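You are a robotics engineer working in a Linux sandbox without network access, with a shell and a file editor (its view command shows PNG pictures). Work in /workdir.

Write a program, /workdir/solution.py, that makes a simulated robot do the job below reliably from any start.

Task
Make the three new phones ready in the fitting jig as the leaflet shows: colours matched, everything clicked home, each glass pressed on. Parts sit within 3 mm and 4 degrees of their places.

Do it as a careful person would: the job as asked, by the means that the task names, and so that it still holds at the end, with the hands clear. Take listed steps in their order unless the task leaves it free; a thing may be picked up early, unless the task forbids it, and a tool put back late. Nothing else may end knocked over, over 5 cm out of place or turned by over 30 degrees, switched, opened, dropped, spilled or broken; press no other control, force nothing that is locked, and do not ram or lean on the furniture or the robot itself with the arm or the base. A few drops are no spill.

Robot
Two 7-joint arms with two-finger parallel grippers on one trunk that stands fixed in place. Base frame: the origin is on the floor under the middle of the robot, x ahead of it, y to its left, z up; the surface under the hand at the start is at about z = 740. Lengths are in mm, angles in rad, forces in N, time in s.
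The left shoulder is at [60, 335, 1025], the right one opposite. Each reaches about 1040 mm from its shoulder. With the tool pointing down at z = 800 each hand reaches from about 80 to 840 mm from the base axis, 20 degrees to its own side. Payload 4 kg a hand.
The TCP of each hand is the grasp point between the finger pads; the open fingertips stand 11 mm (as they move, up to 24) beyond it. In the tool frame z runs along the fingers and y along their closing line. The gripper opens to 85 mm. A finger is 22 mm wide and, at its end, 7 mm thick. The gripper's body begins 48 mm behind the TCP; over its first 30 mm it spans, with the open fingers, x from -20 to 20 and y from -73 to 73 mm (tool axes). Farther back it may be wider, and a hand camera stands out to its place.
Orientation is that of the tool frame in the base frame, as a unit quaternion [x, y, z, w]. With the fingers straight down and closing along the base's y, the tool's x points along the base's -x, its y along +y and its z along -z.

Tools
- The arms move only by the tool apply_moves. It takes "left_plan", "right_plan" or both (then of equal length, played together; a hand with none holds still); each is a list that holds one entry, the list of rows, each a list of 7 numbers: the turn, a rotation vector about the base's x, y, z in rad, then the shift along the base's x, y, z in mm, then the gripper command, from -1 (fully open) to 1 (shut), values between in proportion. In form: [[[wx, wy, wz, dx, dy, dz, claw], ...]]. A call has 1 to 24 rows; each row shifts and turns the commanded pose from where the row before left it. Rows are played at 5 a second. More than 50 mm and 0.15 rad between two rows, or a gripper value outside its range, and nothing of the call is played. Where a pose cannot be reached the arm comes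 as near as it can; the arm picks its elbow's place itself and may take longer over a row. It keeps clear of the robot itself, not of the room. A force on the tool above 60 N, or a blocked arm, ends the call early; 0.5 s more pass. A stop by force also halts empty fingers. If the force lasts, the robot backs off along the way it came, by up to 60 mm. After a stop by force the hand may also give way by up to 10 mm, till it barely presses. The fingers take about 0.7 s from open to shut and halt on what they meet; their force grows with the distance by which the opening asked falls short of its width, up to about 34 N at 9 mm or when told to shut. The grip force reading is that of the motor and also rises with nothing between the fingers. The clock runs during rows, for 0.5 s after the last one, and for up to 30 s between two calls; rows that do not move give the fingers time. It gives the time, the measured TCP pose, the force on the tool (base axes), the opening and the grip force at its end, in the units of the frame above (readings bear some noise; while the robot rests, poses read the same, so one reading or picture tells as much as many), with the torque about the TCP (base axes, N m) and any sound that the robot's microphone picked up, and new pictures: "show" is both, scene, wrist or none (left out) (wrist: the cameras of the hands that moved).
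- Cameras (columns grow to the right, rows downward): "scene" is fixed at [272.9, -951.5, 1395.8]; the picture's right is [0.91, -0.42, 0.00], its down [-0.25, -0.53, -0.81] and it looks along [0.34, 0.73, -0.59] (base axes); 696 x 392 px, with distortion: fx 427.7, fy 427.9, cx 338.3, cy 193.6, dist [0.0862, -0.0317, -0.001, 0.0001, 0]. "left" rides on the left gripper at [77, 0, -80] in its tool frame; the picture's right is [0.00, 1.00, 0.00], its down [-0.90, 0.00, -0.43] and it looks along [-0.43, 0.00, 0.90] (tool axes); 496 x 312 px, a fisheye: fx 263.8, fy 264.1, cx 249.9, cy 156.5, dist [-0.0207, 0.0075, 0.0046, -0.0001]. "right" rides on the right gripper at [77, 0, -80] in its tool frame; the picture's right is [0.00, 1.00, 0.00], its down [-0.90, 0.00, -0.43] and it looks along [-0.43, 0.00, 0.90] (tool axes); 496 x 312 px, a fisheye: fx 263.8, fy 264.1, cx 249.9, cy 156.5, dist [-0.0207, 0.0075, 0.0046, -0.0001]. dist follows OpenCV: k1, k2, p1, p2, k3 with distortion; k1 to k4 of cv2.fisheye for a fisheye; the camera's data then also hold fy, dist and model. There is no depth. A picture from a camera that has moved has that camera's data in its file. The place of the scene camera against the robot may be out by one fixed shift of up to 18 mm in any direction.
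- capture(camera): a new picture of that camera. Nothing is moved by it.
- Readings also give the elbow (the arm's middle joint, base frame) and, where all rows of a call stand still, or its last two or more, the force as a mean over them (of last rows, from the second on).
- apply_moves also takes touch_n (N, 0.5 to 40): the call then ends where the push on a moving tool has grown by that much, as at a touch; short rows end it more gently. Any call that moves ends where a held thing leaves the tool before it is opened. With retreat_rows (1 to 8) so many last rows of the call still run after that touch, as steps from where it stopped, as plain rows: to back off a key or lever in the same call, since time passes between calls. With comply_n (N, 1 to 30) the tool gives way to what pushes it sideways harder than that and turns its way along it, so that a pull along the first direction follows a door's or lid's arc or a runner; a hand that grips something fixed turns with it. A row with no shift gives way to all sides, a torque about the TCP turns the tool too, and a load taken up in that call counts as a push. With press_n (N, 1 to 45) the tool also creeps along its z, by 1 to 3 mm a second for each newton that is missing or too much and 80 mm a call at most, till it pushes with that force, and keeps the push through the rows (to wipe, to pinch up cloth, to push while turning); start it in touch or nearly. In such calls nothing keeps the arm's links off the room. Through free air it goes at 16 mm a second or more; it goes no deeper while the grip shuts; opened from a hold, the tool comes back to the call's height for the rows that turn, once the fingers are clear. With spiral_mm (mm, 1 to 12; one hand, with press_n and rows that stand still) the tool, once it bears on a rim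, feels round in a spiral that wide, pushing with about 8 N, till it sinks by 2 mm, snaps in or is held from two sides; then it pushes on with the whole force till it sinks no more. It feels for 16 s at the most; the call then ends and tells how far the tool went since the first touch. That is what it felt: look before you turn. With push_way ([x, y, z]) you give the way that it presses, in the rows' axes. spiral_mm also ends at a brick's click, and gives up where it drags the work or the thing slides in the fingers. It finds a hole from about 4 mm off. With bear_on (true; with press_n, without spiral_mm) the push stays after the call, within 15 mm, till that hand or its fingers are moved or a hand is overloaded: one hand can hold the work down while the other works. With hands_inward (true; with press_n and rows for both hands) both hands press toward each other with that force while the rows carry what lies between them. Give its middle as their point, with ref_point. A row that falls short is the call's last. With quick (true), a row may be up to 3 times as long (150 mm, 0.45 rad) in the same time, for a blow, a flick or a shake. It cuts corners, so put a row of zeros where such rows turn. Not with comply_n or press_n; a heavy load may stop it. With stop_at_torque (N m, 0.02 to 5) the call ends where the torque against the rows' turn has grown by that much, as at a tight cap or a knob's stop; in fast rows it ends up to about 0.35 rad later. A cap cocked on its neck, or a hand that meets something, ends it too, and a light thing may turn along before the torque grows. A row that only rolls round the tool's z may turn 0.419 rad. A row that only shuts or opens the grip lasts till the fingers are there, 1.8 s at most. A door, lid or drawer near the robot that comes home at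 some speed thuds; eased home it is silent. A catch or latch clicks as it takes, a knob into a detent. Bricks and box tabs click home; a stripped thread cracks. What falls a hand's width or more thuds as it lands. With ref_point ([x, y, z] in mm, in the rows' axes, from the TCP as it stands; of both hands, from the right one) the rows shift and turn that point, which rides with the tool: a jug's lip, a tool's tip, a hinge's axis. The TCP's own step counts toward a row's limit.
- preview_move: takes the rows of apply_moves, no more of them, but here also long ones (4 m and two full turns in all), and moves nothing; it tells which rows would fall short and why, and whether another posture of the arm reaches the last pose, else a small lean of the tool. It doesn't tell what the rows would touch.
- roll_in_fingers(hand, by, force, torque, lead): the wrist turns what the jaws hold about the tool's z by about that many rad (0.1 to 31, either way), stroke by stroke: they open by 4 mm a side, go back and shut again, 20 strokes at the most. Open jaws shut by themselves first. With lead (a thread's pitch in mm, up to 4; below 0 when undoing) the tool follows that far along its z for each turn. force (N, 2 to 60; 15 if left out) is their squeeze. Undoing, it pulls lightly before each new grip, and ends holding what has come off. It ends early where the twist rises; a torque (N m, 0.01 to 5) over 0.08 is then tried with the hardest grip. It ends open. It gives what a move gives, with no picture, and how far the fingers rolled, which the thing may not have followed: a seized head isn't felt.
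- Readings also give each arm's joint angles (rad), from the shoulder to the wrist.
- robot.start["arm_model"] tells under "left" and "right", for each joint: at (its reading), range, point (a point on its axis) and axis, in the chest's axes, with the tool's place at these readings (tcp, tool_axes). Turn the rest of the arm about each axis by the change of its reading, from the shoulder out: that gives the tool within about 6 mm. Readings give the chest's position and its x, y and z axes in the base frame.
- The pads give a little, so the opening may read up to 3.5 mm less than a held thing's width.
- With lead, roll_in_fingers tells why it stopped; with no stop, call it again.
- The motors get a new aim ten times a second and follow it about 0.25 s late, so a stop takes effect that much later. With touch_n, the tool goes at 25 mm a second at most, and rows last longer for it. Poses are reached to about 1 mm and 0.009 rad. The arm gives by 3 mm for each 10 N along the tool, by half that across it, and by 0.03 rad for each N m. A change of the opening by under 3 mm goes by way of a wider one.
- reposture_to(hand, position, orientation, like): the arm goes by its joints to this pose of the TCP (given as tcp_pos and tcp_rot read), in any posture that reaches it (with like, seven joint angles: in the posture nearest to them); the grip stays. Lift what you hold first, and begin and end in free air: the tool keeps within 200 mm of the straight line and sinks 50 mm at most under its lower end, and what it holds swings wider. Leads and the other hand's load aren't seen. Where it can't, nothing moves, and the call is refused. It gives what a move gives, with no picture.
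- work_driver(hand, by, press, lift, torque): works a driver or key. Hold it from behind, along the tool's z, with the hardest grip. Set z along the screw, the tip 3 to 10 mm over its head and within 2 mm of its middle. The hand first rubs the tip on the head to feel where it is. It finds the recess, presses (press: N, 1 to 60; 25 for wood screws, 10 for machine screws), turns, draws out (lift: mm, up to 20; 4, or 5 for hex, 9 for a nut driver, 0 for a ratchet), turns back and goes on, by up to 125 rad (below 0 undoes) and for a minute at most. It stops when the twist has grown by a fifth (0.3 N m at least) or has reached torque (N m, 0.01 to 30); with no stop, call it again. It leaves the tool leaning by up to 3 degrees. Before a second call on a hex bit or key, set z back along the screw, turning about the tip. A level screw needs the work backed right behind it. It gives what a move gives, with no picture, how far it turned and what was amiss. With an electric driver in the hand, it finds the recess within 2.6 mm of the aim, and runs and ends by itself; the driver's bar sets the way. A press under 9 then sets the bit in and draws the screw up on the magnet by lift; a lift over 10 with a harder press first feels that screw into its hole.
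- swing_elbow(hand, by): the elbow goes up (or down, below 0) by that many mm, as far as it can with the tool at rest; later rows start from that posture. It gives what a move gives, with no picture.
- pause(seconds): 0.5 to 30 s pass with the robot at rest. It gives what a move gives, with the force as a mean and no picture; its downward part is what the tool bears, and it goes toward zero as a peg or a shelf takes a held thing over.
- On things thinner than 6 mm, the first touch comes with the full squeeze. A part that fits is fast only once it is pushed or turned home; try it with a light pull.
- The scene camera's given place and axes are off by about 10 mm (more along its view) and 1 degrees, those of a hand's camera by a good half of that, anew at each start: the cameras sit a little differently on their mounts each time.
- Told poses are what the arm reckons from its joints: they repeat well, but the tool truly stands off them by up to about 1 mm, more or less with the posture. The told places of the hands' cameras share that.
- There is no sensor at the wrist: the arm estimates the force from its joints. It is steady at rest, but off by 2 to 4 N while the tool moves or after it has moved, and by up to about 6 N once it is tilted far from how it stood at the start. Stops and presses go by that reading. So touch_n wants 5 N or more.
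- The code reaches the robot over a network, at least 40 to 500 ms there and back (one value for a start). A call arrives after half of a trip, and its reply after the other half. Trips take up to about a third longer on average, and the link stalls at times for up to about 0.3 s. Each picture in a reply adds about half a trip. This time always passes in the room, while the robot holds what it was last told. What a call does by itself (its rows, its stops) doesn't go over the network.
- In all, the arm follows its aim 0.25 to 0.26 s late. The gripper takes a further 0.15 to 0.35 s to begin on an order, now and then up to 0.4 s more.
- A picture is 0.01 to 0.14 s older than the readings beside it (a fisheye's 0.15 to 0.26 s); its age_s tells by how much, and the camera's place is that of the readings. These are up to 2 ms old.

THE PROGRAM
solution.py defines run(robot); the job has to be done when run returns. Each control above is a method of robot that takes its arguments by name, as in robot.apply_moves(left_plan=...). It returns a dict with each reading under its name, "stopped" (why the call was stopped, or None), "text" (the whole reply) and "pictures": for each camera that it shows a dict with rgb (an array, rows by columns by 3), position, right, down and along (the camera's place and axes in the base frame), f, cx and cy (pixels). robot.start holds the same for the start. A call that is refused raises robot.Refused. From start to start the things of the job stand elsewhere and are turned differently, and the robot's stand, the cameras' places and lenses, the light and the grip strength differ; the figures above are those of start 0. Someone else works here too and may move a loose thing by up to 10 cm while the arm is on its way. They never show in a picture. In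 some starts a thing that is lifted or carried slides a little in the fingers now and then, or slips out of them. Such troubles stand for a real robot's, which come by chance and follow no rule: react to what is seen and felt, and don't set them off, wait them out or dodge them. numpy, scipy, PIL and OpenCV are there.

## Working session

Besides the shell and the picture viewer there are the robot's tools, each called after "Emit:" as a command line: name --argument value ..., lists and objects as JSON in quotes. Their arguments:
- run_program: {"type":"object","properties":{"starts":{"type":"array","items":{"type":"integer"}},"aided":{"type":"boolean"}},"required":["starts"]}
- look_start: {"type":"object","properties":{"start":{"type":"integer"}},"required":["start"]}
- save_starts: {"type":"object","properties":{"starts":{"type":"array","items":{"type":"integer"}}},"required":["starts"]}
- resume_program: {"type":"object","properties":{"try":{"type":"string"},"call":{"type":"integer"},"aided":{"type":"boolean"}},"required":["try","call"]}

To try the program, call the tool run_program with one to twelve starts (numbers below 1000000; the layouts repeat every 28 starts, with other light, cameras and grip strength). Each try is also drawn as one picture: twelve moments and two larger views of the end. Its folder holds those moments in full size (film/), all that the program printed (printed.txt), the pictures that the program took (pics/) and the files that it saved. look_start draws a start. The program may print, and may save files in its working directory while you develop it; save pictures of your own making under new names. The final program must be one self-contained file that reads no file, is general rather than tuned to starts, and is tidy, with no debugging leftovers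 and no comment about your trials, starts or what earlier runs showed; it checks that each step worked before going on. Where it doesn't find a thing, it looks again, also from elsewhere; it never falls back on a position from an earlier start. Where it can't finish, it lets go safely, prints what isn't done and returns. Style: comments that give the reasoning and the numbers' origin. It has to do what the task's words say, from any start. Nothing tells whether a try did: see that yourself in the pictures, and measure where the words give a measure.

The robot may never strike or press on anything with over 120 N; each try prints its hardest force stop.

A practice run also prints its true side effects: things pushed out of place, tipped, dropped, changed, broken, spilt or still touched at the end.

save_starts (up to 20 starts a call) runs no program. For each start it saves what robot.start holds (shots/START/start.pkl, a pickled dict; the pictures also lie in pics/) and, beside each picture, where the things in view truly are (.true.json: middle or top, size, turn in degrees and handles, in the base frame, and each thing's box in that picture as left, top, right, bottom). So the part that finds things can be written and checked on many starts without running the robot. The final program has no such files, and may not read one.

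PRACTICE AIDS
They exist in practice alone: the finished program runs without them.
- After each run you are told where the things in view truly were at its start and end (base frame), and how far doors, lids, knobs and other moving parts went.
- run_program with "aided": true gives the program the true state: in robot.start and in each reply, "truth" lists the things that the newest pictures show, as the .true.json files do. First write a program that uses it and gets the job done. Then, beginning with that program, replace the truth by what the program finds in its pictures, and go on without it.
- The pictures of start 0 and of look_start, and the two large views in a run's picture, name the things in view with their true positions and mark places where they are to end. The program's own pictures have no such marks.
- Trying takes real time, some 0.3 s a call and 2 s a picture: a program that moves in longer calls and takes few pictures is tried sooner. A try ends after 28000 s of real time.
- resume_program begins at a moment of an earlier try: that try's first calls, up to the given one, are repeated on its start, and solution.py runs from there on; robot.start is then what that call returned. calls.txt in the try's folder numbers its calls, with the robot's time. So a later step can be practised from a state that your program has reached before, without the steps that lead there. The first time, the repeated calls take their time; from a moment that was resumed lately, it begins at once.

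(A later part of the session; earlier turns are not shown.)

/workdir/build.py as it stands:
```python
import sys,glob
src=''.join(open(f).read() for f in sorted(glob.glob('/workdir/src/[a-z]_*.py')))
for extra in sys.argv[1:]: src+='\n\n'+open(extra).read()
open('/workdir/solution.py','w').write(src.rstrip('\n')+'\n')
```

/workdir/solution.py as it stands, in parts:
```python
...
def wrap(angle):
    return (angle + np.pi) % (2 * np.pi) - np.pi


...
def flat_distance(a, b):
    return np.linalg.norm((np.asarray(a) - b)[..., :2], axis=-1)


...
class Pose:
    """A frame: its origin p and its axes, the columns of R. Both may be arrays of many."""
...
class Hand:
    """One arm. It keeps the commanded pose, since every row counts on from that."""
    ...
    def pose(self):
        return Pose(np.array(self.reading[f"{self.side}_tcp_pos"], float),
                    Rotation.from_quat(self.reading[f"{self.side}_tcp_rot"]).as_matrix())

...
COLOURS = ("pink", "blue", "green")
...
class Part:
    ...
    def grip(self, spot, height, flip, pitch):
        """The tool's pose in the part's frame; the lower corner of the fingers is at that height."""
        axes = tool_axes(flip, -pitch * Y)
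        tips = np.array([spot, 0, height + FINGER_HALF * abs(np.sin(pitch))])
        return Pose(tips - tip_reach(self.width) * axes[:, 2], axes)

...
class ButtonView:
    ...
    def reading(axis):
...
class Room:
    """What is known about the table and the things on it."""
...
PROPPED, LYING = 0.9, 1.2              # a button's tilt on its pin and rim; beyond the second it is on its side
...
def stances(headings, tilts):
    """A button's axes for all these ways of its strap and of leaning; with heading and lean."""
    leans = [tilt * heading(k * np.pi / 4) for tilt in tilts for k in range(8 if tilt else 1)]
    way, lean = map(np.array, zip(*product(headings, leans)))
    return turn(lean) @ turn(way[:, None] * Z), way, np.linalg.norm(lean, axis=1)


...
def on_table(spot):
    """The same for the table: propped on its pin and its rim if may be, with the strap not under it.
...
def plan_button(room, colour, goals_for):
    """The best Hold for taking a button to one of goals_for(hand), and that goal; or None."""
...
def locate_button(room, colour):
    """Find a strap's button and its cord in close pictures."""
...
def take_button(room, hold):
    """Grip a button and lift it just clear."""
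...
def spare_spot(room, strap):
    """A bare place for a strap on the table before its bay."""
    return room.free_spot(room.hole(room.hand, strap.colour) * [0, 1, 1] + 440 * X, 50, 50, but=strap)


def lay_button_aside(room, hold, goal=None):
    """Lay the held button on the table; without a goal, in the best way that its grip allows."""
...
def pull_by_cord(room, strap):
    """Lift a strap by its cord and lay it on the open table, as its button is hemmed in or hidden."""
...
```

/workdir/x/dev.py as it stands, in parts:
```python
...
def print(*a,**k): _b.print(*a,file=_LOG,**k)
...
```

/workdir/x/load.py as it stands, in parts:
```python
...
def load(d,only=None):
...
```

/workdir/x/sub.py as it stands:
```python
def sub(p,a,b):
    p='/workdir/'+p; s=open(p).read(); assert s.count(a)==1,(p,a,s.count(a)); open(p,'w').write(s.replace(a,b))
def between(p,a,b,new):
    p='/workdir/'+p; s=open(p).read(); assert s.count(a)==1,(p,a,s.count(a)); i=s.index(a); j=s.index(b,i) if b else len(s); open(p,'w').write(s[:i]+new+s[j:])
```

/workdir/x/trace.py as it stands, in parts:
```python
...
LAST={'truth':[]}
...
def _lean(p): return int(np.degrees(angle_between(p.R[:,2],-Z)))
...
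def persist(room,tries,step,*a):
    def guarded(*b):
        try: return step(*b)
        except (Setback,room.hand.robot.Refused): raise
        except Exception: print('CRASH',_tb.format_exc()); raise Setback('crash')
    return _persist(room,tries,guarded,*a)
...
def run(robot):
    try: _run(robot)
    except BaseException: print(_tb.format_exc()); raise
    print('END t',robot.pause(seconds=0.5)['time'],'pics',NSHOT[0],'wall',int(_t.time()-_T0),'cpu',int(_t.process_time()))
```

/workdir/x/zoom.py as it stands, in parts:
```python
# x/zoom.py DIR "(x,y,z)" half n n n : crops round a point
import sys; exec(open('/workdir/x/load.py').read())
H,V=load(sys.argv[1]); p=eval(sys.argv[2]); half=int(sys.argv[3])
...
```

```bash
cd /workdir && cat >> x/trace.py <<'EOF'
class Cap(BaseException): pass
CAP=[1700]
_p3=Hand.play
def _play3(self,rows,**o):
    if self.reading['time']>CAP[0]: raise Cap()
    return _p3(self,rows,**o)
Hand.play=_play3
_ut=Hand.untangle
def _ut2(self):
    q=np.round(self.joints,2); _ut(self); print('   untangle',self.side,'t',self.reading['time'],list(map(float,q)),'->',list(map(float,np.round(self.joints,2))),self.pose.p)
Hand.untangle=_ut2
EOF
python3 - <<'EOF'
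import sys; sys.path.insert(0,'/workdir/x')
from sub import *
sub('x/trace.py',"    try: _run(robot)\n","    try: _run(robot)\n    except Cap: print('CAPPED')\n")
EOF
cat > x/exp_stage.py <<'EOF'
def on_side(spot):
    axes, way, tilt = stances(wrap(np.arange(24) * np.pi / 12), (np.pi/2,))
    return Pose(spot + 7.5*Z+0*axes[:,0], axes), 2 * np.maximum(-axes[:, 0, 2], 0)+RNG.random(len(axes))*6
RNG=np.random.default_rng()
def true_tilt(strap):
    T=[t for t in LAST['truth'] if t['name']=='strap button']
    t=min(T,key=lambda t:np.linalg.norm(np.array(t['centre'])-strap.pose.p)); return t['tilt'],t['centre']
def cycle(room,colour):
    global PROPPED
    strap=room.straps[colour]
    locate_button(room,colour)
    if STAGE[0]: print('RESULT',STAGE[0],'-> est %.0f'%np.degrees(strap.pose.tilt),'true',true_tilt(strap)); STAGE[0]=None
    spot=spare_spot(room,strap)
    if strap.pose.tilt<LYING:
        if room.hand.reading['time']>520: return True
        print('-- tip')
        plan=plan_button(room,colour,lambda hand:on_side(spot)); tag=None
    else:
        PROPPED=VARIANTS[COUNT[0]%len(VARIANTS)]; COUNT[0]+=1
        print('-- stage',PROPPED)
        plan=None if strap.awkward else plan_button(room,colour,lambda hand:on_table(spot))
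        tag=plan and f"var {PROPPED} from t{np.degrees(strap.pose.tilt):.0f} y{np.degrees(strap.pose.yaw):.0f} goal t{np.degrees(plan[1].tilt):.0f} y{np.degrees(plan[1].yaw):.0f} cordz {plan[1].R[2,0]:.2f} pick {_lean(plan[0].tool)} put {_lean(plan[1]@plan[0].grip)} grip {plan[0].grip.p}"
    if plan is None: pull_by_cord(room,strap)
    else:
        take_button(room,plan[0]); 
        if tag: tag+=f" w{plan[0].hand.width}"
        lay_button_aside(room,*plan)
    STAGE[0]=tag
    return False
VARIANTS=list(RNG.permutation([0.9,0.75,0.55])); COUNT=[0]; STAGE=[None]
def _run(robot):
    CAP[0]=720
    room=Room(robot)
    if not persist(room,3,Room.learn): return
    def lying(c):
        best=None
        for t in ALLT.values():
            if flat_distance(room.straps[c].cord,t['centre']).min()<15: best=t
        return -(best['tilt'] if best else 0)-0.01*(-room.straps[c].cord.mean(0)[0])
    colour=min(COLOURS,key=lying); print('colour',colour)
    while not persist(room,4,cycle,colour): pass
    persist(room,3,park_strap,colour)
ALLT={}
_l4=Hand.look
def _look4(self):
    v=_l4(self)
    for t in v.truth or []:
        if t['name']=='strap button': ALLT[tuple(np.round(np.array(t['centre'])/5))]=t
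    return v
Hand.look=_look4
EOF
python3 build.py x/dev.py x/trace.py x/exp_stage.py && python3 -c "
import ast;ast.parse(open('/workdir/solution.py').read())" && python3 - <<'EOF'
import pickle
d=pickle.load(open('/workdir/runs/028_start130/p030.pkl','rb')); print([t for t in d['truth'] if 'button' in t['name']])
EOF
grep -n "def _run\|^_run\|_run(" solution.py
```

```text
[{'name': 'strap button', 'centre': [556.0, 173.0, 749.0], 'size': [14.0, 14.0, 20.0], 'yaw': -138.0, 'tilt': 52, 'foot_top_z': [736.0, 762.0]}, {'name': 'strap button', 'centre': [763.0, 115.0, 747.0], 'size': [14.0, 14.0, 20.0], 'yaw': -112.0, 'tilt': 90, 'foot_top_z': [739.0, 755.0]}, {'name': 'strap button', 'centre': [650.0, 251.0, 747.0], 'size': [14.0, 14.0, 20.0], 'yaw': 88.0, 'tilt': 90, 'foot_top_z': [738.0, 755.0]}]
2554:_run=run
2557:    try: _run(robot)
2604:def _run(robot):
```

Emit:
run_program --starts '[118,125,112,130,129,59,61,100]' --aided true

```text
start 118: the program ran to its end; ended at 584 s after 281 calls; force stops 0; side effects: none; picture: runs/029_start118/film.png
truly, at the start (base frame, mm): compact case middle [440.0, 192.0, 743.0], turned -85.0 degrees; screen glass middle [712.0, -235.0, 757.0], turned -90.0 degrees; compact case middle [514.0, 418.0, 743.0], turned -80.0 degrees; screen glass middle [712.0, -315.0, 757.0], turned -90.0 degrees; compact case middle [436.0, 307.0, 743.0], turned -79.0 degrees; screen glass middle [730.0, -477.0, 749.0], turned 104.0 degrees; compact phone middle [710.0, 365.0, 755.0], turned -90.0 degrees; front bumper middle [504.0, -250.0, 754.0], turned -90.0 degrees; strap button middle [756.0, -136.0, 747.0], turned -91.0 degrees; compact phone middle [710.0, 277.0, 755.0], turned -90.0 degrees; front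 bumper middle [504.0, -340.0, 754.0], turned -90.0 degrees; strap button middle [754.0, -71.0, 750.0], turned -112.0 degrees; compact phone middle [711.0, 189.0, 755.0], turned -90.0 degrees; front bumper middle [505.0, -430.0, 754.0], turned -90.0 degrees; strap button middle [539.0, 225.0, 750.0], turned -159.0 degrees; hand strap middle [557.0, 177.0, 744.0]
truly, at the end (base frame, mm): compact case middle [440.0, 192.0, 743.0], turned -85.0 degrees; screen glass middle [712.0, -235.0, 757.0], turned -90.0 degrees; compact case middle [514.0, 418.0, 743.0], turned -80.0 degrees; screen glass middle [712.0, -315.0, 757.0], turned -90.0 degrees; compact case middle [436.0, 307.0, 743.0], turned -79.0 degrees; screen glass middle [730.0, -477.0, 749.0], turned 104.0 degrees; compact phone middle [710.0, 365.0, 755.0], turned -90.0 degrees; front bumper middle [504.0, -250.0, 754.0], turned -90.0 degrees; strap button middle [694.0, 70.0, 754.0], turned -136.0 degrees; compact phone middle [710.0, 277.0, 755.0], turned -90.0 degrees; front bumper middle [504.0, -340.0, 754.0], turned -90.0 degrees; strap button middle [756.0, -87.0, 747.0], turned 39.0 degrees; compact phone middle [711.0, 189.0, 755.0], turned -90.0 degrees; front bumper middle [505.0, -430.0, 754.0], turned -90.0 degrees; strap button middle [539.0, 225.0, 750.0], turned -159.0 degrees; hand strap middle [733.0, 80.0, 745.0]

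start 125: the program ran to its end; ended at 610 s after 309 calls; force stops 0; side effects: none; picture: runs/029_start125/film.png
truly, at the start (base frame, mm): compact case middle [558.0, 198.0, 743.0], turned -90.0 degrees; screen glass middle [690.0, -213.0, 757.0], turned -89.0 degrees; compact case middle [501.0, 394.0, 743.0], turned -65.0 degrees; screen glass middle [685.0, -318.0, 757.0], turned 145.0 degrees; compact case middle [559.0, 285.0, 743.0], turned -90.0 degrees; screen glass middle [685.0, -477.0, 755.0], turned 169.0 degrees; compact phone middle [719.0, 378.0, 755.0], turned -91.0 degrees; front bumper middle [454.0, -258.0, 754.0], turned -77.0 degrees; strap button middle [878.0, -279.0, 750.0], turned -177.0 degrees; compact phone middle [718.0, 290.0, 755.0], turned -91.0 degrees; front bumper middle [474.0, -346.0, 754.0], turned -77.0 degrees; strap button middle [475.0, -122.0, 750.0], turned 42.0 degrees; compact phone middle [716.0, 202.0, 755.0], turned -91.0 degrees; front bumper middle [494.0, -434.0, 754.0], turned -77.0 degrees; strap button middle [411.0, 13.0, 750.0], turned 17.0 degrees; hand strap middle [440.0, -84.0, 744.0]
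truly, at the end (base frame, mm): compact case middle [558.0, 198.0, 743.0], turned -90.0 degrees; screen glass middle [690.0, -213.0, 757.0], turned -89.0 degrees; compact case middle [501.0, 394.0, 743.0], turned -65.0 degrees; screen glass middle [685.0, -318.0, 757.0], turned 145.0 degrees; compact case middle [559.0, 285.0, 743.0], turned -90.0 degrees; screen glass middle [685.0, -477.0, 755.0], turned 169.0 degrees; front bumper middle [454.0, -258.0, 754.0], turned -77.0 degrees; strap button middle [878.0, -279.0, 750.0], turned -177.0 degrees; compact phone middle [718.0, 290.0, 755.0], turned -91.0 degrees; front bumper middle [474.0, -346.0, 754.0], turned -77.0 degrees; strap button middle [694.0, -16.0, 754.0], turned -95.0 degrees; compact phone middle [716.0, 202.0, 755.0], turned -91.0 degrees; front bumper middle [494.0, -434.0, 754.0], turned -77.0 degrees; strap button middle [402.0, 2.0, 747.0], turned -39.0 degrees; hand strap middle [743.0, -20.0, 745.0]; strap holder middle [694.0, -15.0, 745.0], turned -90.0 degrees

start 112: the program ran to its end; ended at 630 s after 292 calls; force stops 0; side effects: none; picture: runs/029_start112/film.png
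truly, at the start (base frame, mm): compact case middle [536.0, 108.0, 743.0], turned -93.0 degrees; screen glass middle [722.0, -382.0, 757.0], turned -91.0 degrees; compact case middle [542.0, 322.0, 743.0], turned -106.0 degrees; screen glass middle [721.0, -462.0, 757.0], turned -91.0 degrees; compact case middle [550.0, 192.0, 743.0], turned -92.0 degrees; screen glass middle [756.0, -567.0, 757.0], turned -71.0 degrees; compact phone middle [715.0, 288.0, 755.0], turned -91.0 degrees; front bumper middle [543.0, -374.0, 754.0], turned -112.0 degrees; strap button middle [594.0, 190.0, 749.0], turned -43.0 degrees; compact phone middle [713.0, 200.0, 755.0], turned -91.0 degrees; front bumper middle [509.0, -457.0, 754.0], turned -112.0 degrees; strap button middle [579.0, -292.0, 747.0], turned 164.0 degrees; compact phone middle [712.0, 112.0, 755.0], turned -91.0 degrees; front bumper middle [475.0, -540.0, 754.0], turned -112.0 degrees; strap button middle [483.0, -225.0, 755.0], turned -146.0 degrees; hand strap middle [622.0, 232.0, 745.0]
truly, at the end (base frame, mm): compact case middle [536.0, 108.0, 743.0], turned -93.0 degrees; screen glass middle [722.0, -382.0, 757.0], turned -91.0 degrees; compact case middle [542.0, 322.0, 743.0], turned -106.0 degrees; screen glass middle [721.0, -462.0, 757.0], turned -91.0 degrees; compact case middle [550.0, 192.0, 743.0], turned -92.0 degrees; screen glass middle [756.0, -567.0, 757.0], turned -71.0 degrees; compact phone middle [715.0, 288.0, 755.0], turned -91.0 degrees; front bumper middle [543.0, -374.0, 754.0], turned -112.0 degrees; strap button middle [594.0, 190.0, 749.0], turned -43.0 degrees; compact phone middle [713.0, 200.0, 755.0], turned -91.0 degrees; front bumper middle [509.0, -457.0, 754.0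], turned -112.0 degrees; strap button middle [694.0, -114.0, 754.0], turned -93.0 degrees; compact phone middle [712.0, 112.0, 755.0], turned -91.0 degrees; front bumper middle [475.0, -540.0, 754.0], turned -112.0 degrees; strap button middle [483.0, -225.0, 755.0], turned -146.0 degrees; hand strap middle [723.0, -83.0, 745.0]

start 130: the program ran to its end; ended at 659 s after 328 calls; force stops 0; side effects: none; picture: runs/029_start130/film.png
truly, at the start (base frame, mm): compact case middle [611.0, 189.0, 743.0], turned -89.0 degrees; screen glass middle [745.0, -214.0, 758.0], turned -13.0 degrees; compact case middle [523.0, 393.0, 743.0], turned -97.0 degrees; screen glass middle [765.0, -335.0, 757.0], turned -90.0 degrees; compact case middle [588.0, 286.0, 743.0], turned -82.0 degrees; screen glass middle [830.0, -488.0, 749.0], turned -47.0 degrees; compact phone middle [758.0, 374.0, 755.0], turned -87.0 degrees; front bumper middle [568.0, -233.0, 754.0], turned -103.0 degrees; strap button middle [556.0, 173.0, 749.0], turned -138.0 degrees; compact phone middle [762.0, 286.0, 755.0], turned -87.0 degrees; front bumper middle [549.0, -321.0, 754.0], turned -103.0 degrees; strap button middle [769.0, 118.0, 747.0], turned -126.0 degrees; compact phone middle [766.0, 198.0, 755.0], turned -87.0 degrees; front bumper middle [529.0, -409.0, 754.0], turned -103.0 degrees; strap button middle [650.0, 251.0, 747.0], turned 88.0 degrees; hand strap middle [637.0, 211.0, 754.0]
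truly, at the end (base frame, mm): compact case middle [611.0, 189.0, 743.0], turned -89.0 degrees; screen glass middle [745.0, -214.0, 758.0], turned -13.0 degrees; compact case middle [523.0, 393.0, 743.0], turned -97.0 degrees; screen glass middle [765.0, -335.0, 757.0], turned -90.0 degrees; compact case middle [588.0, 286.0, 743.0], turned -82.0 degrees; screen glass middle [830.0, -488.0, 749.0], turned -47.0 degrees; compact phone middle [758.0, 374.0, 755.0], turned -87.0 degrees; front bumper middle [568.0, -233.0, 754.0], turned -103.0 degrees; strap button middle [556.0, 173.0, 749.0], turned -138.0 degrees; compact phone middle [762.0, 286.0, 755.0], turned -87.0 degrees; front bumper middle [549.0, -321.0, 754.0], turned -103.0 degrees; strap button middle [769.0, 118.0, 747.0], turned -126.0 degrees; compact phone middle [766.0, 198.0, 755.0], turned -87.0 degrees; front bumper middle [529.0, -409.0, 754.0], turned -103.0 degrees; strap button middle [745.0, -119.0, 754.0], turned -81.0 degrees; hand strap middle [779.0, -87.0, 746.0]

start 129: the program ran to its end; ended at 723 s after 373 calls; force stops 0; side effects: none; picture: runs/029_start129/film.png
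truly, at the start (base frame, mm): compact case middle [519.0, 145.0, 743.0], turned -90.0 degrees; screen glass middle [700.0, -316.0, 757.0], turned -91.0 degrees; compact case middle [505.0, 354.0, 743.0], turned -106.0 degrees; screen glass middle [699.0, -396.0, 757.0], turned -91.0 degrees; compact case middle [475.0, 237.0, 743.0], turned -100.0 degrees; screen glass middle [775.0, -494.0, 756.0], turned -87.0 degrees; compact phone middle [712.0, 323.0, 755.0], turned -90.0 degrees; front bumper middle [406.0, -263.0, 754.0], turned -68.0 degrees; strap button middle [619.0, 130.0, 750.0], turned 179.0 degrees; compact phone middle [712.0, 235.0, 755.0], turned -90.0 degrees; front bumper middle [439.0, -347.0, 754.0], turned -68.0 degrees; strap button middle [553.0, 141.0, 749.0], turned 76.0 degrees; compact phone middle [712.0, 147.0, 755.0], turned -90.0 degrees; front bumper middle [473.0, -431.0, 754.0], turned -68.0 degrees; strap button middle [555.0, 90.0, 755.0], turned 10.0 degrees; hand strap middle [555.0, 116.0, 750.0]
truly, at the end (base frame, mm): compact case middle [519.0, 145.0, 743.0], turned -90.0 degrees; screen glass middle [700.0, -316.0, 757.0], turned -91.0 degrees; compact case middle [505.0, 354.0, 743.0], turned -106.0 degrees; screen glass middle [699.0, -396.0, 757.0], turned -91.0 degrees; screen glass middle [775.0, -494.0, 756.0], turned -87.0 degrees; compact phone middle [712.0, 323.0, 755.0], turned -90.0 degrees; front bumper middle [406.0, -263.0, 754.0], turned -68.0 degrees; compact phone middle [712.0, 235.0, 755.0], turned -90.0 degrees; front bumper middle [439.0, -347.0, 754.0], turned -68.0 degrees; strap button middle [695.0, -65.0, 755.0], turned -57.0 degrees; compact phone middle [712.0, 147.0, 755.0], turned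 -90.0 degrees; front bumper middle [473.0, -431.0, 754.0], turned -68.0 degrees; strap holder middle [694.0, -65.0, 745.0], turned -90.0 degrees; hand strap middle [708.0, -38.0, 754.0]; leaflet middle [896.0, -65.0, 873.0], turned -90.0 degrees; phone rest middle [712.0, 235.0, 745.0], turned -90.0 degrees

start 59: the program ran to its end; ended at 611 s after 287 calls; force stops 0; side effects: none; picture: runs/029_start59/film.png
truly, at the start (base frame, mm): compact case middle [554.0, 293.0, 743.0], turned -88.0 degrees; screen glass middle [690.0, -144.0, 757.0], turned -178.0 degrees; compact case middle [544.0, 520.0, 743.0], turned -87.0 degrees; screen glass middle [720.0, -397.0, 749.0], turned -67.0 degrees; compact case middle [491.0, 424.0, 743.0], turned -94.0 degrees; screen glass middle [696.0, -280.0, 757.0], turned 67.0 degrees; compact phone middle [711.0, 481.0, 755.0], turned -87.0 degrees; front bumper middle [528.0, -149.0, 754.0], turned -110.0 degrees; strap button middle [769.0, 94.0, 750.0], turned 150.0 degrees; compact phone middle [716.0, 393.0, 755.0], turned -87.0 degrees; front bumper middle [496.0, -233.0, 754.0], turned -110.0 degrees; strap button middle [434.0, 175.0, 747.0], turned -48.0 degrees; compact phone middle [721.0, 306.0, 755.0], turned -87.0 degrees; front bumper middle [465.0, -317.0, 754.0], turned -110.0 degrees; strap button middle [668.0, -8.0, 750.0], turned 110.0 degrees; hand strap middle [461.0, 133.0, 747.0]
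truly, at the end (base frame, mm): compact case middle [554.0, 293.0, 743.0], turned -88.0 degrees; screen glass middle [690.0, -144.0, 757.0], turned -178.0 degrees; compact case middle [544.0, 520.0, 743.0], turned -87.0 degrees; screen glass middle [720.0, -397.0, 749.0], turned -67.0 degrees; compact case middle [491.0, 424.0, 743.0], turned -94.0 degrees; screen glass middle [696.0, -280.0, 757.0], turned 67.0 degrees; compact phone middle [711.0, 481.0, 755.0], turned -87.0 degrees; front bumper middle [528.0, -149.0, 754.0], turned -110.0 degrees; strap button middle [759.0, 98.0, 748.0], turned 160.0 degrees; compact phone middle [716.0, 393.0, 755.0], turned -87.0 degrees; front bumper middle [496.0, -233.0, 754.0], turned -110.0 degrees; strap button middle [694.0, 86.0, 754.0], turned -71.0 degrees; compact phone middle [721.0, 306.0, 755.0], turned -87.0 degrees; front bumper middle [465.0, -317.0, 754.0], turned -110.0 degrees; strap button middle [668.0, -8.0, 750.0], turned 110.0 degrees; hand strap middle [732.0, 83.0, 751.0]

start 61: the program ran to its end; ended at 725 s after 372 calls; force stops 0; side effects: none; picture: runs/029_start61/film.png
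truly, at the start (base frame, mm): compact case middle [604.0, 193.0, 743.0], turned -88.0 degrees; screen glass middle [743.0, -199.0, 757.0], turned 85.0 degrees; compact case middle [524.0, 414.0, 743.0], turned -59.0 degrees; screen glass middle [845.0, -361.0, 754.0], turned -162.0 degrees; compact case middle [586.0, 300.0, 743.0], turned -92.0 degrees; screen glass middle [758.0, -488.0, 749.0], turned -77.0 degrees; compact phone middle [756.0, 409.0, 755.0], turned -90.0 degrees; front bumper middle [551.0, -232.0, 754.0], turned -113.0 degrees; strap button middle [640.0, 161.0, 751.0], turned -142.0 degrees; compact phone middle [755.0, 321.0, 755.0], turned -90.0 degrees; front bumper middle [517.0, -315.0, 754.0], turned -113.0 degrees; strap button middle [509.0, 15.0, 750.0], turned 122.0 degrees; compact phone middle [755.0, 233.0, 755.0], turned -90.0 degrees; front bumper middle [482.0, -398.0, 754.0], turned -113.0 degrees; strap button middle [526.0, -106.0, 747.0], turned 53.0 degrees; hand strap middle [466.0, -13.0, 744.0]
truly, at the end (base frame, mm): compact case middle [604.0, 193.0, 743.0], turned -88.0 degrees; screen glass middle [743.0, -199.0, 757.0], turned 85.0 degrees; compact case middle [524.0, 414.0, 743.0], turned -59.0 degrees; screen glass middle [845.0, -361.0, 754.0], turned -162.0 degrees; compact case middle [586.0, 300.0, 743.0], turned -92.0 degrees; screen glass middle [758.0, -488.0, 749.0], turned -77.0 degrees; compact phone middle [756.0, 409.0, 755.0], turned -90.0 degrees; front bumper middle [551.0, -232.0, 754.0], turned -113.0 degrees; strap button middle [640.0, 161.0, 751.0], turned -142.0 degrees; compact phone middle [755.0, 321.0, 755.0], turned -90.0 degrees; front bumper middle [517.0, -315.0, 754.0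], turned -113.0 degrees; strap button middle [509.0, 15.0, 750.0], turned 122.0 degrees; compact phone middle [755.0, 233.0, 755.0], turned -90.0 degrees; front bumper middle [482.0, -398.0, 754.0], turned -113.0 degrees; strap button middle [457.0, -99.0, 747.0], turned 152.0 degrees; hand strap middle [428.0, -84.0, 723.0]

start 100: the program ran to its end; ended at 583 s after 303 calls; force stops 0; side effects: none; picture: runs/029_start100/film.png
truly, at the start (base frame, mm): compact case middle [613.0, 95.0, 743.0], turned -84.0 degrees; screen glass middle [766.0, -320.0, 757.0], turned 146.0 degrees; compact case middle [497.0, 291.0, 743.0], turned -83.0 degrees; screen glass middle [754.0, -447.0, 757.0], turned -89.0 degrees; compact case middle [550.0, 201.0, 743.0], turned -91.0 degrees; screen glass middle [805.0, -563.0, 757.0], turned -12.0 degrees; compact phone middle [762.0, 315.0, 755.0], turned -89.0 degrees; front bumper middle [508.0, -345.0, 754.0], turned -99.0 degrees; strap button middle [468.0, 33.0, 750.0], turned -176.0 degrees; compact phone middle [763.0, 227.0, 755.0], turned -89.0 degrees; front bumper middle [494.0, -434.0, 754.0], turned -99.0 degrees; strap button middle [740.0, 54.0, 748.0], turned 95.0 degrees; compact phone middle [764.0, 139.0, 755.0], turned -89.0 degrees; front bumper middle [481.0, -523.0, 754.0], turned -99.0 degrees; strap button middle [488.0, -67.0, 747.0], turned -130.0 degrees; hand strap middle [451.0, -102.0, 743.0]
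truly, at the end (base frame, mm): compact case middle [613.0, 95.0, 743.0], turned -84.0 degrees; screen glass middle [766.0, -320.0, 757.0], turned 146.0 degrees; compact case middle [497.0, 291.0, 743.0], turned -83.0 degrees; screen glass middle [754.0, -447.0, 757.0], turned -89.0 degrees; compact case middle [550.0, 201.0, 743.0], turned -91.0 degrees; screen glass middle [805.0, -563.0, 757.0], turned -12.0 degrees; compact phone middle [762.0, 315.0, 755.0], turned -89.0 degrees; front bumper middle [508.0, -345.0, 754.0], turned -99.0 degrees; strap button middle [468.0, 33.0, 750.0], turned -176.0 degrees; compact phone middle [763.0, 227.0, 755.0], turned -89.0 degrees; front bumper middle [494.0, -434.0, 754.0], turned -99.0 degrees; strap button middle [740.0, 54.0, 748.0], turned 95.0 degrees; compact phone middle [764.0, 139.0, 755.0], turned -89.0 degrees; front bumper middle [481.0, -523.0, 754.0], turned -99.0 degrees; strap button middle [743.0, -199.0, 754.0], turned -99.0 degrees; hand strap middle [792.0, -204.0, 745.0]
```

```bash
cd /workdir; for s in 118 125 112 130 129 59 61 100; do echo "#### $s"; grep -v "stops so far" runs/029_start$s/log.txt | grep "RESULT\|Setback\|untangle\|CRASH\|CAPPED\|END\|== park\|cord plan\|no plan"; done
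```

```text
#### 118
   untangle left t 8.6 [2.36, -0.79, 1.4, 1.57, 0.79, 1.69, 2.23] -> [-0.72, 0.44, -0.17, 1.45, 0.08, 1.25, 2.94] [ 449.8  600.9 1000.3]
   untangle right t 12.0 [0.22, 0.42, -0.51, 1.42, 0.21, 1.35, 2.41] -> [-0.74, 0.44, -0.19, 1.45, 0.08, 1.26, 2.94] [ 449.7 -600.4 1000.3]
RESULT var 0.75 from t92 y34 goal t43 y115 cordz 0.66 pick 10 put 38 grip [18.8  4.4 14.8] w14.0 -> est 47 true (52, [420.0, 63.0, 748.0])
RESULT var 0.9 from t90 y161 goal t52 y148 cordz 0.55 pick 7 put 30 grip [ 12.7 -14.5  14.8] w13.7 -> est 51 true (53, [421.0, 81.0, 747.0])
RESULT var 0.55 from t95 y-47 goal t32 y-167 cordz -0.14 pick 13 put 51 grip [ -9.6 -17.5  10.4] w14.0 -> est 93 true (90, [417.0, 69.0, 747.0])
RESULT var 0.75 from t93 y126 goal t43 y52 cordz -0.59 pick 10 put 40 grip [-18.6  -5.2  14.8] w14.0 -> est 57 true (53, [420.0, 80.0, 747.0])
RESULT var 0.9 from t90 y-179 goal t52 y-113 cordz 0.76 pick 7 put 30 grip [18.7  4.8 14.8] w14.0 -> est 54 true (52, [419.0, 72.0, 747.0])
== park pink t=523.8 pic 63
END t 583.5 pics 70 wall 1257 cpu 73
#### 125
   untangle left t 8.4 [2.3, -0.8, 1.39, 1.64, 0.79, 1.66, 2.23] -> [-0.71, 0.44, -0.16, 1.45, 0.07, 1.26, 2.94] [ 450.4  600.  1000. ]
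   untangle right t 11.4 [0.14, 0.62, -0.59, 1.2, 0.33, 1.42, 2.45] -> [-0.73, 0.44, -0.19, 1.45, 0.09, 1.26, 2.93] [ 449.9 -600.4 1000.1]
   no plan
   cord plan right [435.1 -53.8 765.9] y-30.0 t180.0
RESULT var 0.9 from t91 y13 goal t52 y0 cordz 0.00 pick 1 put 37 grip [ 0.7 20.6 12.2] w14.0 -> est 51 true (53, [419.0, -57.0, 747.0])
RESULT var 0.75 from t85 y93 goal t43 y0 cordz 0.00 pick 10 put 31 grip [-1.2 17.6 17.2] w14.0 -> est 49 true (53, [419.0, -58.0, 747.0])
RESULT var 0.55 from t83 y87 goal t32 y45 cordz 0.00 pick 8 put 43 grip [ 1.  17.6 17.2] w13.7 -> est 57 true (57, [420.0, -60.0, 748.0])
RESULT var 0.9 from t92 y5 goal t52 y20 cordz 0.39 pick 3 put 38 grip [ 8.4 18.8 12.2] w14.0 -> est 51 true (53, [421.0, -59.0, 747.0])
RESULT var 0.75 from t88 y3 goal t43 y23 cordz 0.34 pick 5 put 38 grip [ 9.2 17.  14.8] w13.7 -> est 52 true (53, [421.0, -58.0, 747.0])
== park blue t=535.6 pic 67
END t 609.9 pics 74 wall 1326 cpu 72
#### 112
   untangle left t 2.8 [-0.33, 0.48, -0.87, 1.48, 0.37, 1.35, 2.57] -> [-0.74, 0.44, -0.19, 1.45, 0.09, 1.26, 2.93] [450.1 600.4 999.8]
   untangle right t 5.8 [0.02, 0.36, -0.64, 1.5, 0.22, 1.35, 2.46] -> [-0.73, 0.44, -0.19, 1.45, 0.09, 1.26, 2.93] [ 450.1 -600.   999.9]
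Setback: the fingers met something over the blue strap's button.
RESULT var 0.75 from t89 y47 goal t43 y11 cordz 0.18 pick 6 put 38 grip [ 4.3 18.8 14.8] w14.0 -> est 50 true (53, [421.0, -118.0, 747.0])
RESULT var 0.9 from t87 y47 goal t52 y-171 cordz 0.20 pick 5 put 30 grip [ 4.4 18.8 14.8] w14.0 -> est 53 true (53, [420.0, -123.0, 747.0])
RESULT var 0.55 from t91 y-169 goal t32 y0 cordz 0.00 pick 9 put 50 grip [ 1.3 19.3 14.8] w14.0 -> est 49 true (51, [421.0, -120.0, 748.0])
RESULT var 0.75 from t84 y88 goal t43 y0 cordz 0.00 pick 9 put 31 grip [ 0.8 17.7 17.2] w13.6 -> est 51 true (53, [421.0, -118.0, 747.0])
== park blue t=574.4 pic 67
END t 629.6 pics 74 wall 1290 cpu 74
#### 130
   untangle left t 16.8 [0.59, 0.51, 1.09, 1.48, -0.45, 1.42, -2.63] -> [-0.74, 0.44, -0.2, 1.45, 0.09, 1.26, 2.92] [ 450.2  599.5 1000.1]
   untangle right t 20.5 [0.34, 0.4, -0.33, 1.39, 0.13, 1.38, 2.47] -> [-0.72, 0.44, -0.17, 1.46, 0.08, 1.25, 2.94] [ 449.3 -599.6 1000.1]
RESULT var 0.75 from t84 y-86 goal t43 y-169 cordz -0.18 pick 9 put 41 grip [-13.1 -11.9  17.2] w13.6 -> est 55 true (52, [440.0, -119.0, 748.0])
RESULT var 0.9 from t89 y-7 goal t52 y148 cordz 0.55 pick 7 put 30 grip [ 12.  -15.1  14.8] w13.6 -> est 90 true (90, [440.0, -116.0, 747.0])
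RESULT var 0.55 from t90 y176 goal t32 y140 cordz 0.37 pick 8 put 50 grip [ 12.7 -14.5  14.8] w14.0 -> est 93 true (90, [441.0, -117.0, 747.0])
RESULT var 0.75 from t93 y-173 goal t43 y169 cordz 0.18 pick 3 put 46 grip [  7.4 -19.2  12.2] w14.0 -> est 52 true (51, [440.0, -117.0, 748.0])
RESULT var 0.9 from t88 y-139 goal t52 y-32 cordz 0.55 pick 5 put 30 grip [ 13.3 -14.   14.8] w13.6 -> est 90 true (90, [444.0, -123.0, 747.0])
RESULT var 0.55 from t90 y-4 goal t32 y140 cordz 0.37 pick 8 put 50 grip [ 12.6 -14.6  14.8] w13.6 -> est 51 true (52, [529.0, -100.0, 747.0])
== park green t=554.3 pic 76
   no plan
   no plan
   cord plan right [490.7 -45.2 765.9] y180.0 t180.0
END t 658.8 pics 90 wall 1397 cpu 80
#### 129
   untangle left t 2.6 [-0.07, 0.36, -0.41, 1.47, 0.14, 1.34, 2.79] -> [-0.73, 0.44, -0.18, 1.46, 0.08, 1.25, 2.94] [ 449.9  600.7 1000.4]
   untangle right t 5.4 [-0.22, 0.55, -0.89, 1.37, 0.42, 1.42, 2.48] -> [-0.73, 0.44, -0.19, 1.45, 0.08, 1.26, 2.94] [ 449.3 -600.5 1000.2]
RESULT var 0.75 from t97 y-15 goal t43 y115 cordz 0.66 pick 7 put 46 grip [19.4  6.8 12.2] w13.7 -> est 92 true (90, [417.0, -61.0, 747.0])
RESULT var 0.55 from t92 y-153 goal t32 y-175 cordz 0.37 pick 9 put 50 grip [ 12.6 -14.6  14.8] w14.0 -> est 85 true (90, [414.0, -58.0, 747.0])
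RESULT var 0.9 from t85 y-108 goal t52 y160 cordz 0.39 pick 3 put 30 grip [  9.4 -16.9  14.8] w14.0 -> est 95 true (90, [419.0, -59.0, 747.0])
RESULT var 0.75 from t95 y-176 goal t43 y144 cordz 0.48 pick 5 put 46 grip [ 14.5 -14.7  12.2] w14.0 -> est 95 true (90, [419.0, -62.0, 747.0])
RESULT var 0.55 from t95 y-170 goal t32 y124 cordz 0.45 pick 12 put 50 grip [16.9 -9.3 14.8] w14.0 -> est 92 true (90, [418.0, -63.0, 747.0])
RESULT var 0.9 from t92 y-167 goal t52 y-167 cordz 0.55 pick 2 put 37 grip [ 13.6 -15.5  12.2] w14.0 -> est 84 true (90, [411.0, -68.0, 747.0])
RESULT var 0.75 from t84 y-118 goal t43 y128 cordz 0.59 pick 9 put 31 grip [ 14.5 -10.1  17.2] w14.0 -> est 97 true (90, [415.0, -53.0, 747.0])
RESULT var 0.55 from t97 y-172 goal t32 y-118 cordz 0.50 pick 14 put 50 grip [18.1 -7.4 12.8] w14.0 -> est 85 true (90, [423.0, -60.0, 747.0])
RESULT var 0.9 from t85 y-43 goal t52 y171 cordz 0.20 pick 10 put 23 grip [  5.7 -16.7  17.2] w14.0 -> est 70 true (90, [419.0, -60.0, 747.0])
Setback: the fingers missed the blue strap's button.
RESULT var 0.55 from t92 y-168 goal t32 y-175 cordz 0.37 pick 10 put 50 grip [ 12.4 -14.8  14.8] w14.0 -> est 87 true (90, [417.0, -61.0, 747.0])
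RESULT var 0.9 from t87 y-146 goal t52 y113 cordz 0.76 pick 5 put 30 grip [19.  -3.2 14.8] w14.0 -> est 88 true (90, [416.0, -54.0, 747.0])
RESULT var 0.75 from t88 y174 goal t43 y-54 cordz -0.48 pick 6 put 44 grip [-18.1  -6.7  14.8] w14.0 -> est 52 true (52, [418.0, -57.0, 747.0])
== park blue t=679.4 pic 86
CAPPED
END t 722.5 pics 90 wall 1531 cpu 85
#### 59
   untangle left t 17.0 [1.03, 0.44, 1.43, 1.63, -0.44, 1.45, -2.7] -> [-0.72, 0.44, -0.17, 1.45, 0.07, 1.25, 2.94] [449.3 600.  999.7]
   untangle right t 21.7 [0.78, 0.35, -0.03, 1.41, 0.01, 1.38, 2.34] -> [-0.73, 0.44, -0.19, 1.45, 0.08, 1.26, 2.94] [ 450.1 -600.2 1000.3]
RESULT var 0.75 from t88 y-49 goal t43 y169 cordz 0.18 pick 5 put 39 grip [  3.8 -18.9  14.8] w13.7 -> est 48 true (51, [420.0, 81.0, 748.0])
RESULT var 0.9 from t90 y2 goal t52 y-45 cordz 0.00 pick 7 put 30 grip [  0.6 -19.3  14.8] w13.7 -> est 56 true (51, [417.0, 78.0, 748.0])
RESULT var 0.55 from t89 y-180 goal t32 y-45 cordz 0.00 pick 6 put 50 grip [  0.  -19.3  14.8] w14.1 -> est 55 true (51, [419.0, 79.0, 748.0])
RESULT var 0.75 from t90 y180 goal t43 y-45 cordz 0.00 pick 8 put 38 grip [ -0.1 -19.3  14.8] w13.7 -> est 54 true (51, [418.0, 79.0, 748.0])
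RESULT var 0.9 from t92 y-179 goal t52 y-45 cordz 0.00 pick 3 put 37 grip [  0.3 -20.6  12.2] w14.1 -> est 55 true (51, [419.0, 78.0, 748.0])
== park blue t=532.6 pic 63
END t 610.8 pics 70 wall 1394 cpu 72
#### 61
   untangle left t 16.2 [0.66, 0.6, 1.28, 1.62, -0.59, 1.36, -2.44] -> [-0.72, 0.44, -0.17, 1.45, 0.07, 1.26, 2.94] [450.3 599.6 999.9]
   untangle right t 19.9 [0.37, 0.39, -0.3, 1.3, 0.11, 1.46, 2.48] -> [-0.72, 0.44, -0.17, 1.45, 0.08, 1.26, 2.94] [ 449.5 -600.5  999.8]
RESULT var 0.75 from t90 y-128 goal t43 y0 cordz 0.00 pick 7 put 39 grip [-2.2 19.2 14.8] w14.0 -> est 49 true (53, [439.0, -119.0, 747.0])
RESULT var 0.55 from t87 y147 goal t32 y0 cordz 0.00 pick 5 put 51 grip [-4.2 18.8 14.8] w13.7 -> est 51 true (51, [440.0, -118.0, 748.0])
RESULT var 0.9 from t84 y94 goal t52 y20 cordz 0.39 pick 2 put 30 grip [ 9.4 16.8 14.8] w13.7 -> est 90 true (90, [440.0, -121.0, 747.0])
RESULT var 0.75 from t90 y-3 goal t43 y0 cordz 0.00 pick 7 put 39 grip [ 1.1 19.3 14.8] w14.0 -> est 52 true (53, [438.0, -118.0, 747.0])
Setback: the green strap's button has moved.
Setback: the green strap's button has moved.
Setback: the green strap's button has moved.
   cord plan right [430.2 -83.3 765.9] y-30.0 t180.0
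Setback: the fingers had caught something fixed with the green strap.
   cord plan right [ 444.6 -118.   765.9] y-90.0 t180.0
CAPPED
END t 724.6 pics 112 wall 1860 cpu 85
#### 100
   untangle left t 3.6 [-0.51, 0.69, -1.29, 1.56, 0.67, 1.4, 2.31] -> [-0.73, 0.44, -0.19, 1.45, 0.09, 1.26, 2.93] [ 450.   600.6 1000.1]
   untangle right t 5.9 [-0.12, 0.55, -0.76, 1.39, 0.38, 1.35, 2.49] -> [-0.78, 0.45, -0.26, 1.45, 0.12, 1.26, 2.9] [ 449.7 -600.3 1000.3]
RESULT var 0.9 from t86 y-131 goal t52 y-0 cordz -0.00 pick 3 put 30 grip [  1.6 -19.2  14.8] w13.6 -> est 54 true (53, [439.0, -202.0, 747.0])
RESULT var 0.55 from t90 y-133 goal t32 y-0 cordz -0.00 pick 8 put 50 grip [  0.7 -19.3  14.8] w13.6 -> est 84 true (90, [442.0, -191.0, 747.0])
RESULT var 0.75 from t84 y-17 goal t43 y-11 cordz 0.18 pick 9 put 31 grip [  4.6 -17.1  17.2] w14.0 -> est 54 true (52, [440.0, -202.0, 748.0])
RESULT var 0.9 from t91 y176 goal t52 y171 cordz 0.20 pick 9 put 30 grip [  3.6 -19.   14.8] w13.6 -> est 55 true (53, [441.0, -197.0, 747.0])
   untangle right t 433.8 [0.22, 1.15, -1.37, 2.16, 1.31, 2.05, 3.06] -> [-0.78, 0.45, -0.26, 1.45, 0.12, 1.26, 2.9] [ 449.7 -600.2 1000.2]
Setback: the right hand fell short of its goal.
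   untangle right t 448.4 [0.15, 1.12, -1.43, 2.2, 1.29, 2.05, 3.06] -> [-0.78, 0.45, -0.26, 1.45, 0.12, 1.26, 2.91] [ 449.9 -599.9 1000.2]
Setback while letting go: the right hand fell short of its goal.
   untangle right t 463.2 [0.16, 1.12, -1.43, 2.21, 1.28, 2.05, 3.06] -> [-0.78, 0.45, -0.26, 1.44, 0.12, 1.27, 2.9] [ 449.6 -600.8 1000.5]
Setback while letting go: the right hand fell short of its goal.
RESULT var 0.75 from t86 y-129 goal t43 y157 cordz 0.34 pick 11 put 32 grip [  6.9 -16.3  17.2] w14.0 -> est 51 true (53, [441.0, -198.0, 747.0])
== park green t=521.1 pic 63
END t 582.7 pics 70 wall 1322 cpu 73
```

```bash
cd /workdir && grep -v "stops so far" runs/029_start61/log.txt | tail -52 | cut -c1-220; echo; echo; grep -v "stops so far" runs/029_start100/log.txt | tail -32| cut -c1-220
```

```text
   plan right pick 30 put 8 goal [ 440.  -120.   747.5] y90.0 t90.0
   took w14.0
   release [ 440.3 -120.3  746.9] y90.1 t90.0 F [-1.8, -1.1, 2.8] w14.0->28.0 joints 0
   p40 button score 0.52 near [ 440.3 -120.3] [ 440.3 -120.9  746.5] y94.0 t84.1| true-est [-0.3 -0.1  0.8] yaw 181 tilt 90
-- stage 0.9
   plan right pick 2 put 30 goal [ 440.  -120.   749.9] y19.7 t51.6
   took w13.7
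   release [ 440.2 -119.6  749.2] y19.6 t51.8 F [-0.8, -0.1, 1.7] w13.7->28.0 joints 0
   p44 button score 0.57 near [ 440.2 -119.6] [ 439.8 -124.1  746.6] y-3.2 t89.9| true-est [0.  0.1 0.4] yaw 86 tilt 90
RESULT var 0.9 from t84 y94 goal t52 y20 cordz 0.39 pick 2 put 30 grip [ 9.4 16.8 14.8] w13.7 -> est 90 true (90, [440.0, -121.0, 747.0])
-- stage 0.75
   plan right pick 7 put 39 goal [ 440.  -120.   751.1] y0.0 t43.0
   took w14.0
   release [ 439.7 -120.1  750.6] y-0.4 t42.9 F [-1.1, -1.9, 3.2] w14.0->28.0 joints 0
   p48 button score 0.54 near [ 439.7 -120.1] [ 438.  -120.1  749.2] y5.6 t52.5| true-est [-0.4 -0.2 -0.4] yaw 12 tilt 53
RESULT var 0.75 from t90 y-3 goal t43 y0 cordz 0.00 pick 7 put 39 grip [ 1.1 19.3 14.8] w14.0 -> est 52 true (53, [438.0, -118.0, 747.0])
-- tip
   plan right pick 29 put 9 goal [ 440.  -120.   747.5] y90.0 t90.0
   took w13.7
      >> r t 442.1 [ 455.8 -121.9  766.6] ['TOUCH']
   release [ 441.1 -120.4  747.3] y90.1 t89.7 F [-0.3, -1.3, 1.3] w13.7->28.0 joints 0
   p52 button score 0.39 near [ 441.1 -120.4] [452.2 -96.2 754. ] y-150.7 t15.4| true-est [-0.7 -1.4 -4.1] yaw 231 tilt 90
-- tip
   plan right pick 29 put 45 goal [ 440.  -120.   747.5] y-135.0 t90.0
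Setback: the green strap's button has moved.
   p56 button score 0.36 near [452.2 -96.2] [456.  -89.6 748.9] y-127.3 t78.0| true-est [ 0.7 -5.5 -0.3] yaw 253 tilt 92
-- stage 0.55
   plan right pick 10 put 35 goal [ 440.  -120.   752.3] y124.1 t31.5
Setback: the green strap's button has moved.
   p60 button score 0.19 near [456.  -89.6] [ 525.4 -114.1  774.5] y14.8 t83.0| true-est [-75.6   7.1 -27.1] yaw 204 tilt 90
   p64 button score 0.37 near [457.  -88.6] [454.2 -88.3 756.1] y179.9 t24.6| true-est [ 2.5 -5.7 -6.3] yaw 252 tilt 90
-- tip
   plan right pick 28 put 37 goal [ 440.  -120.   747.5] y180.0 t90.0
Setback: the green strap's button has moved.
   p68 button score 0.31 near [454.2 -88.3] [454.2 -97.8 746.8] y179.3 t101.3| true-est [ 1.3 -6.7 -0.3] yaw 224 tilt 90
-- stage 0.9
   cord plan right [430.2 -83.3 765.9] y-30.0 t180.0
      >> r t 552.8 [430.2 -83.1 763.9] ['TOUCH']
   release [426.  -87.9 742.3] y149.5 t0.9 F [-2.0, -3.4, -26.4] w3.6->26.0 joints 0
Setback: the fingers had caught something fixed with the green strap.
   p72 button score 0.17 near [426.  -87.9] [431. -89. 746.] y29.6 t91.8| true-est [ 23.5 -13.9   0.9] yaw 237 tilt 90
   p76 button score 0.28 near [457.  -97.4] [458.2 -93.4 746. ] y170.5 t146.9| true-est [-2.5 -8.2 -1.5] yaw 230 tilt 90
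   p89 button score 0.27 near [454. -92.] [ 454.4 -100.8  746.1] y-177.2 t156.1| true-est [-10.2   3.5   6.1] yaw 186 tilt 30
   p94 find True green case [578.6 300.1 740. ] y-1.7 t0.0 | true-est [-0.1  0.1 -0.5] yaw -2 tilt 0
   p92 button score 0.42 near [579.1 301.4] [646.2 309.2 749.5] y160.4 t39.5| true-est [  -8.1 -148.2    3.8] yaw -52 tilt 0
   p97 find True green case [578.2 299.3 740. ] y-2.0 t0.0 | true-est [ 0.3  1.  -0.5] yaw -2 tilt 0
   p95 button score 0.27 near [646.2 309.2] [633.1 318.  746.4] y163.8 t30.0| true-est [   6.3 -158.4    7.2] yaw -52 tilt 0
   p108 button score 0.12 near [448.  -69.5] [432.8 -89.  749.4] y-15.4 t9.9| true-est [ 12.6 -21.7   1.6] yaw -28 tilt 97
   cord plan right [ 444.6 -118.   765.9] y-90.0 t180.0
      >> r t 723.4 [ 444.2 -118.1  763.9] ['TOUCH']
CAPPED
END t 724.6 pics 112 wall 1860 cpu 85


   took w13.6
   untangle right t 433.8 [0.22, 1.15, -1.37, 2.16, 1.31, 2.05, 3.06] -> [-0.78, 0.45, -0.26, 1.45, 0.12, 1.26, 2.9] [ 449.7 -600.2 1000.2]
      >> r t 440.0 [ 399.4 -235.3  895.1] ['right hand out of reach, approached as far as the arm can: row 1 (row 1: joint 6, 7 at its end (1 is at the shoulder); short by 3.0 mm and 0.017 rad)']
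Setback: the right hand fell short of its goal.
      >> r t 441.1 [ 397.6 -235.8  903.9] ['right hand out of reach, approached as far as the arm can: row 2 (row 2: joint 6, 7 at its end (1 is at the shoulder); short by 11.0 mm and 0.0 rad)']
      >> r t 441.9 [ 395.7 -233.5  902. ] ['right hand out of reach, approached as far as the arm can: row 1 (row 1: joint 6, 7 at its end (1 is at the shoulder); short by 9.0 mm and 0.07 rad)']
   untangle right t 448.4 [0.15, 1.12, -1.43, 2.2, 1.29, 2.05, 3.06] -> [-0.78, 0.45, -0.26, 1.45, 0.12, 1.26, 2.91] [ 449.9 -599.9 1000.2]
      >> r t 455.0 [ 395.8 -232.8  894. ] ['right hand out of reach, approached as far as the arm can: row 2 (row 2: joint 6, 7 at its end (1 is at the shoulder); short by 15.0 mm and 0.122 rad)']
Setback while letting go: the right hand fell short of its goal.
      >> r t 455.9 [ 393.1 -233.2  903.4] ['right hand out of reach, approached as far as the arm can: row 2 (row 2: joint 6, 7 at its end (1 is at the shoulder); short by 11.0 mm and 0.0 rad)']
      >> r t 456.7 [ 393.  -231.9  901.5] ['right hand out of reach, approached as far as the arm can: row 1 (row 1: joint 6, 7 at its end (1 is at the shoulder); short by 9.0 mm and 0.07 rad)']
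   untangle right t 463.2 [0.16, 1.12, -1.43, 2.21, 1.28, 2.05, 3.06] -> [-0.78, 0.45, -0.26, 1.44, 0.12, 1.27, 2.9] [ 449.6 -600.8 1000.5]
      >> r t 469.5 [ 399.1 -234.5  895. ] ['right hand out of reach, approached as far as the arm can: row 1 (row 1: joint 6, 7 at its end (1 is at the shoulder); short by 4.0 mm and 0.035 rad)']
Setback while letting go: the right hand fell short of its goal.
      >> r t 477.0 [ 399.5 -233.4  774.5] ['TOUCH']
   release [ 405.7 -238.4  751.5] y-153.2 t34.4 F [-1.5, 2.7, -2.6] w13.6->28.0 joints 0
   p56 button score 0.44 near [ 405.7 -238.4] [ 411.3 -244.2  747.6] y-128.8 t85.9| true-est [ 1.1  1.3 -0.4] yaw 145 tilt 90
-- stage 0.75
   plan right pick 11 put 32 goal [ 440.  -200.   751.1] y157.1 t43.0
   took w14.0
   release [ 439.7 -199.6  750.7] y156.6 t42.9 F [-2.2, 0.2, 0.2] w14.0->28.0 joints 0
   p60 button score 0.46 near [ 439.7 -199.6] [ 439.6 -201.6  749.4] y-179.0 t51.3| true-est [ 1.5  1.2 -0.5] yaw 154 tilt 53
RESULT var 0.75 from t86 y-129 goal t43 y157 cordz 0.34 pick 11 put 32 grip [  6.9 -16.3  17.2] w14.0 -> est 51 true (53, [441.0, -198.0, 747.0])
== park green t=521.1 pic 63
   p63 button score 0.49 near [ 439.6 -201.6] [ 439.6 -201.6  748.5] y-179.1 t50.4| true-est [1.5 1.2 0.4] yaw 154 tilt 53
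   plan right pick 13 put 29 goal [ 742.2 -198.9  757.9] y-0.0 t8.0
   took w14.0
      >> r t 563.4 [ 742.1 -202.2  786.7] ['TOUCH']
   hole at [0.3 2.1 0.2]
   release [ 742.6 -196.9  758.1] y-0.3 t8.1 F [0.3, -2.1, 3.5] w14.0->56.0 joints 0
   p67 button score 0.57 near [ 742.6 -196.9] [ 741.5 -200.6  757.5] y-15.0 t7.2| true-est [ 1.1  1.8 -0.5] yaw -9 tilt 0
END t 582.7 pics 70 wall 1322 cpu 73
```

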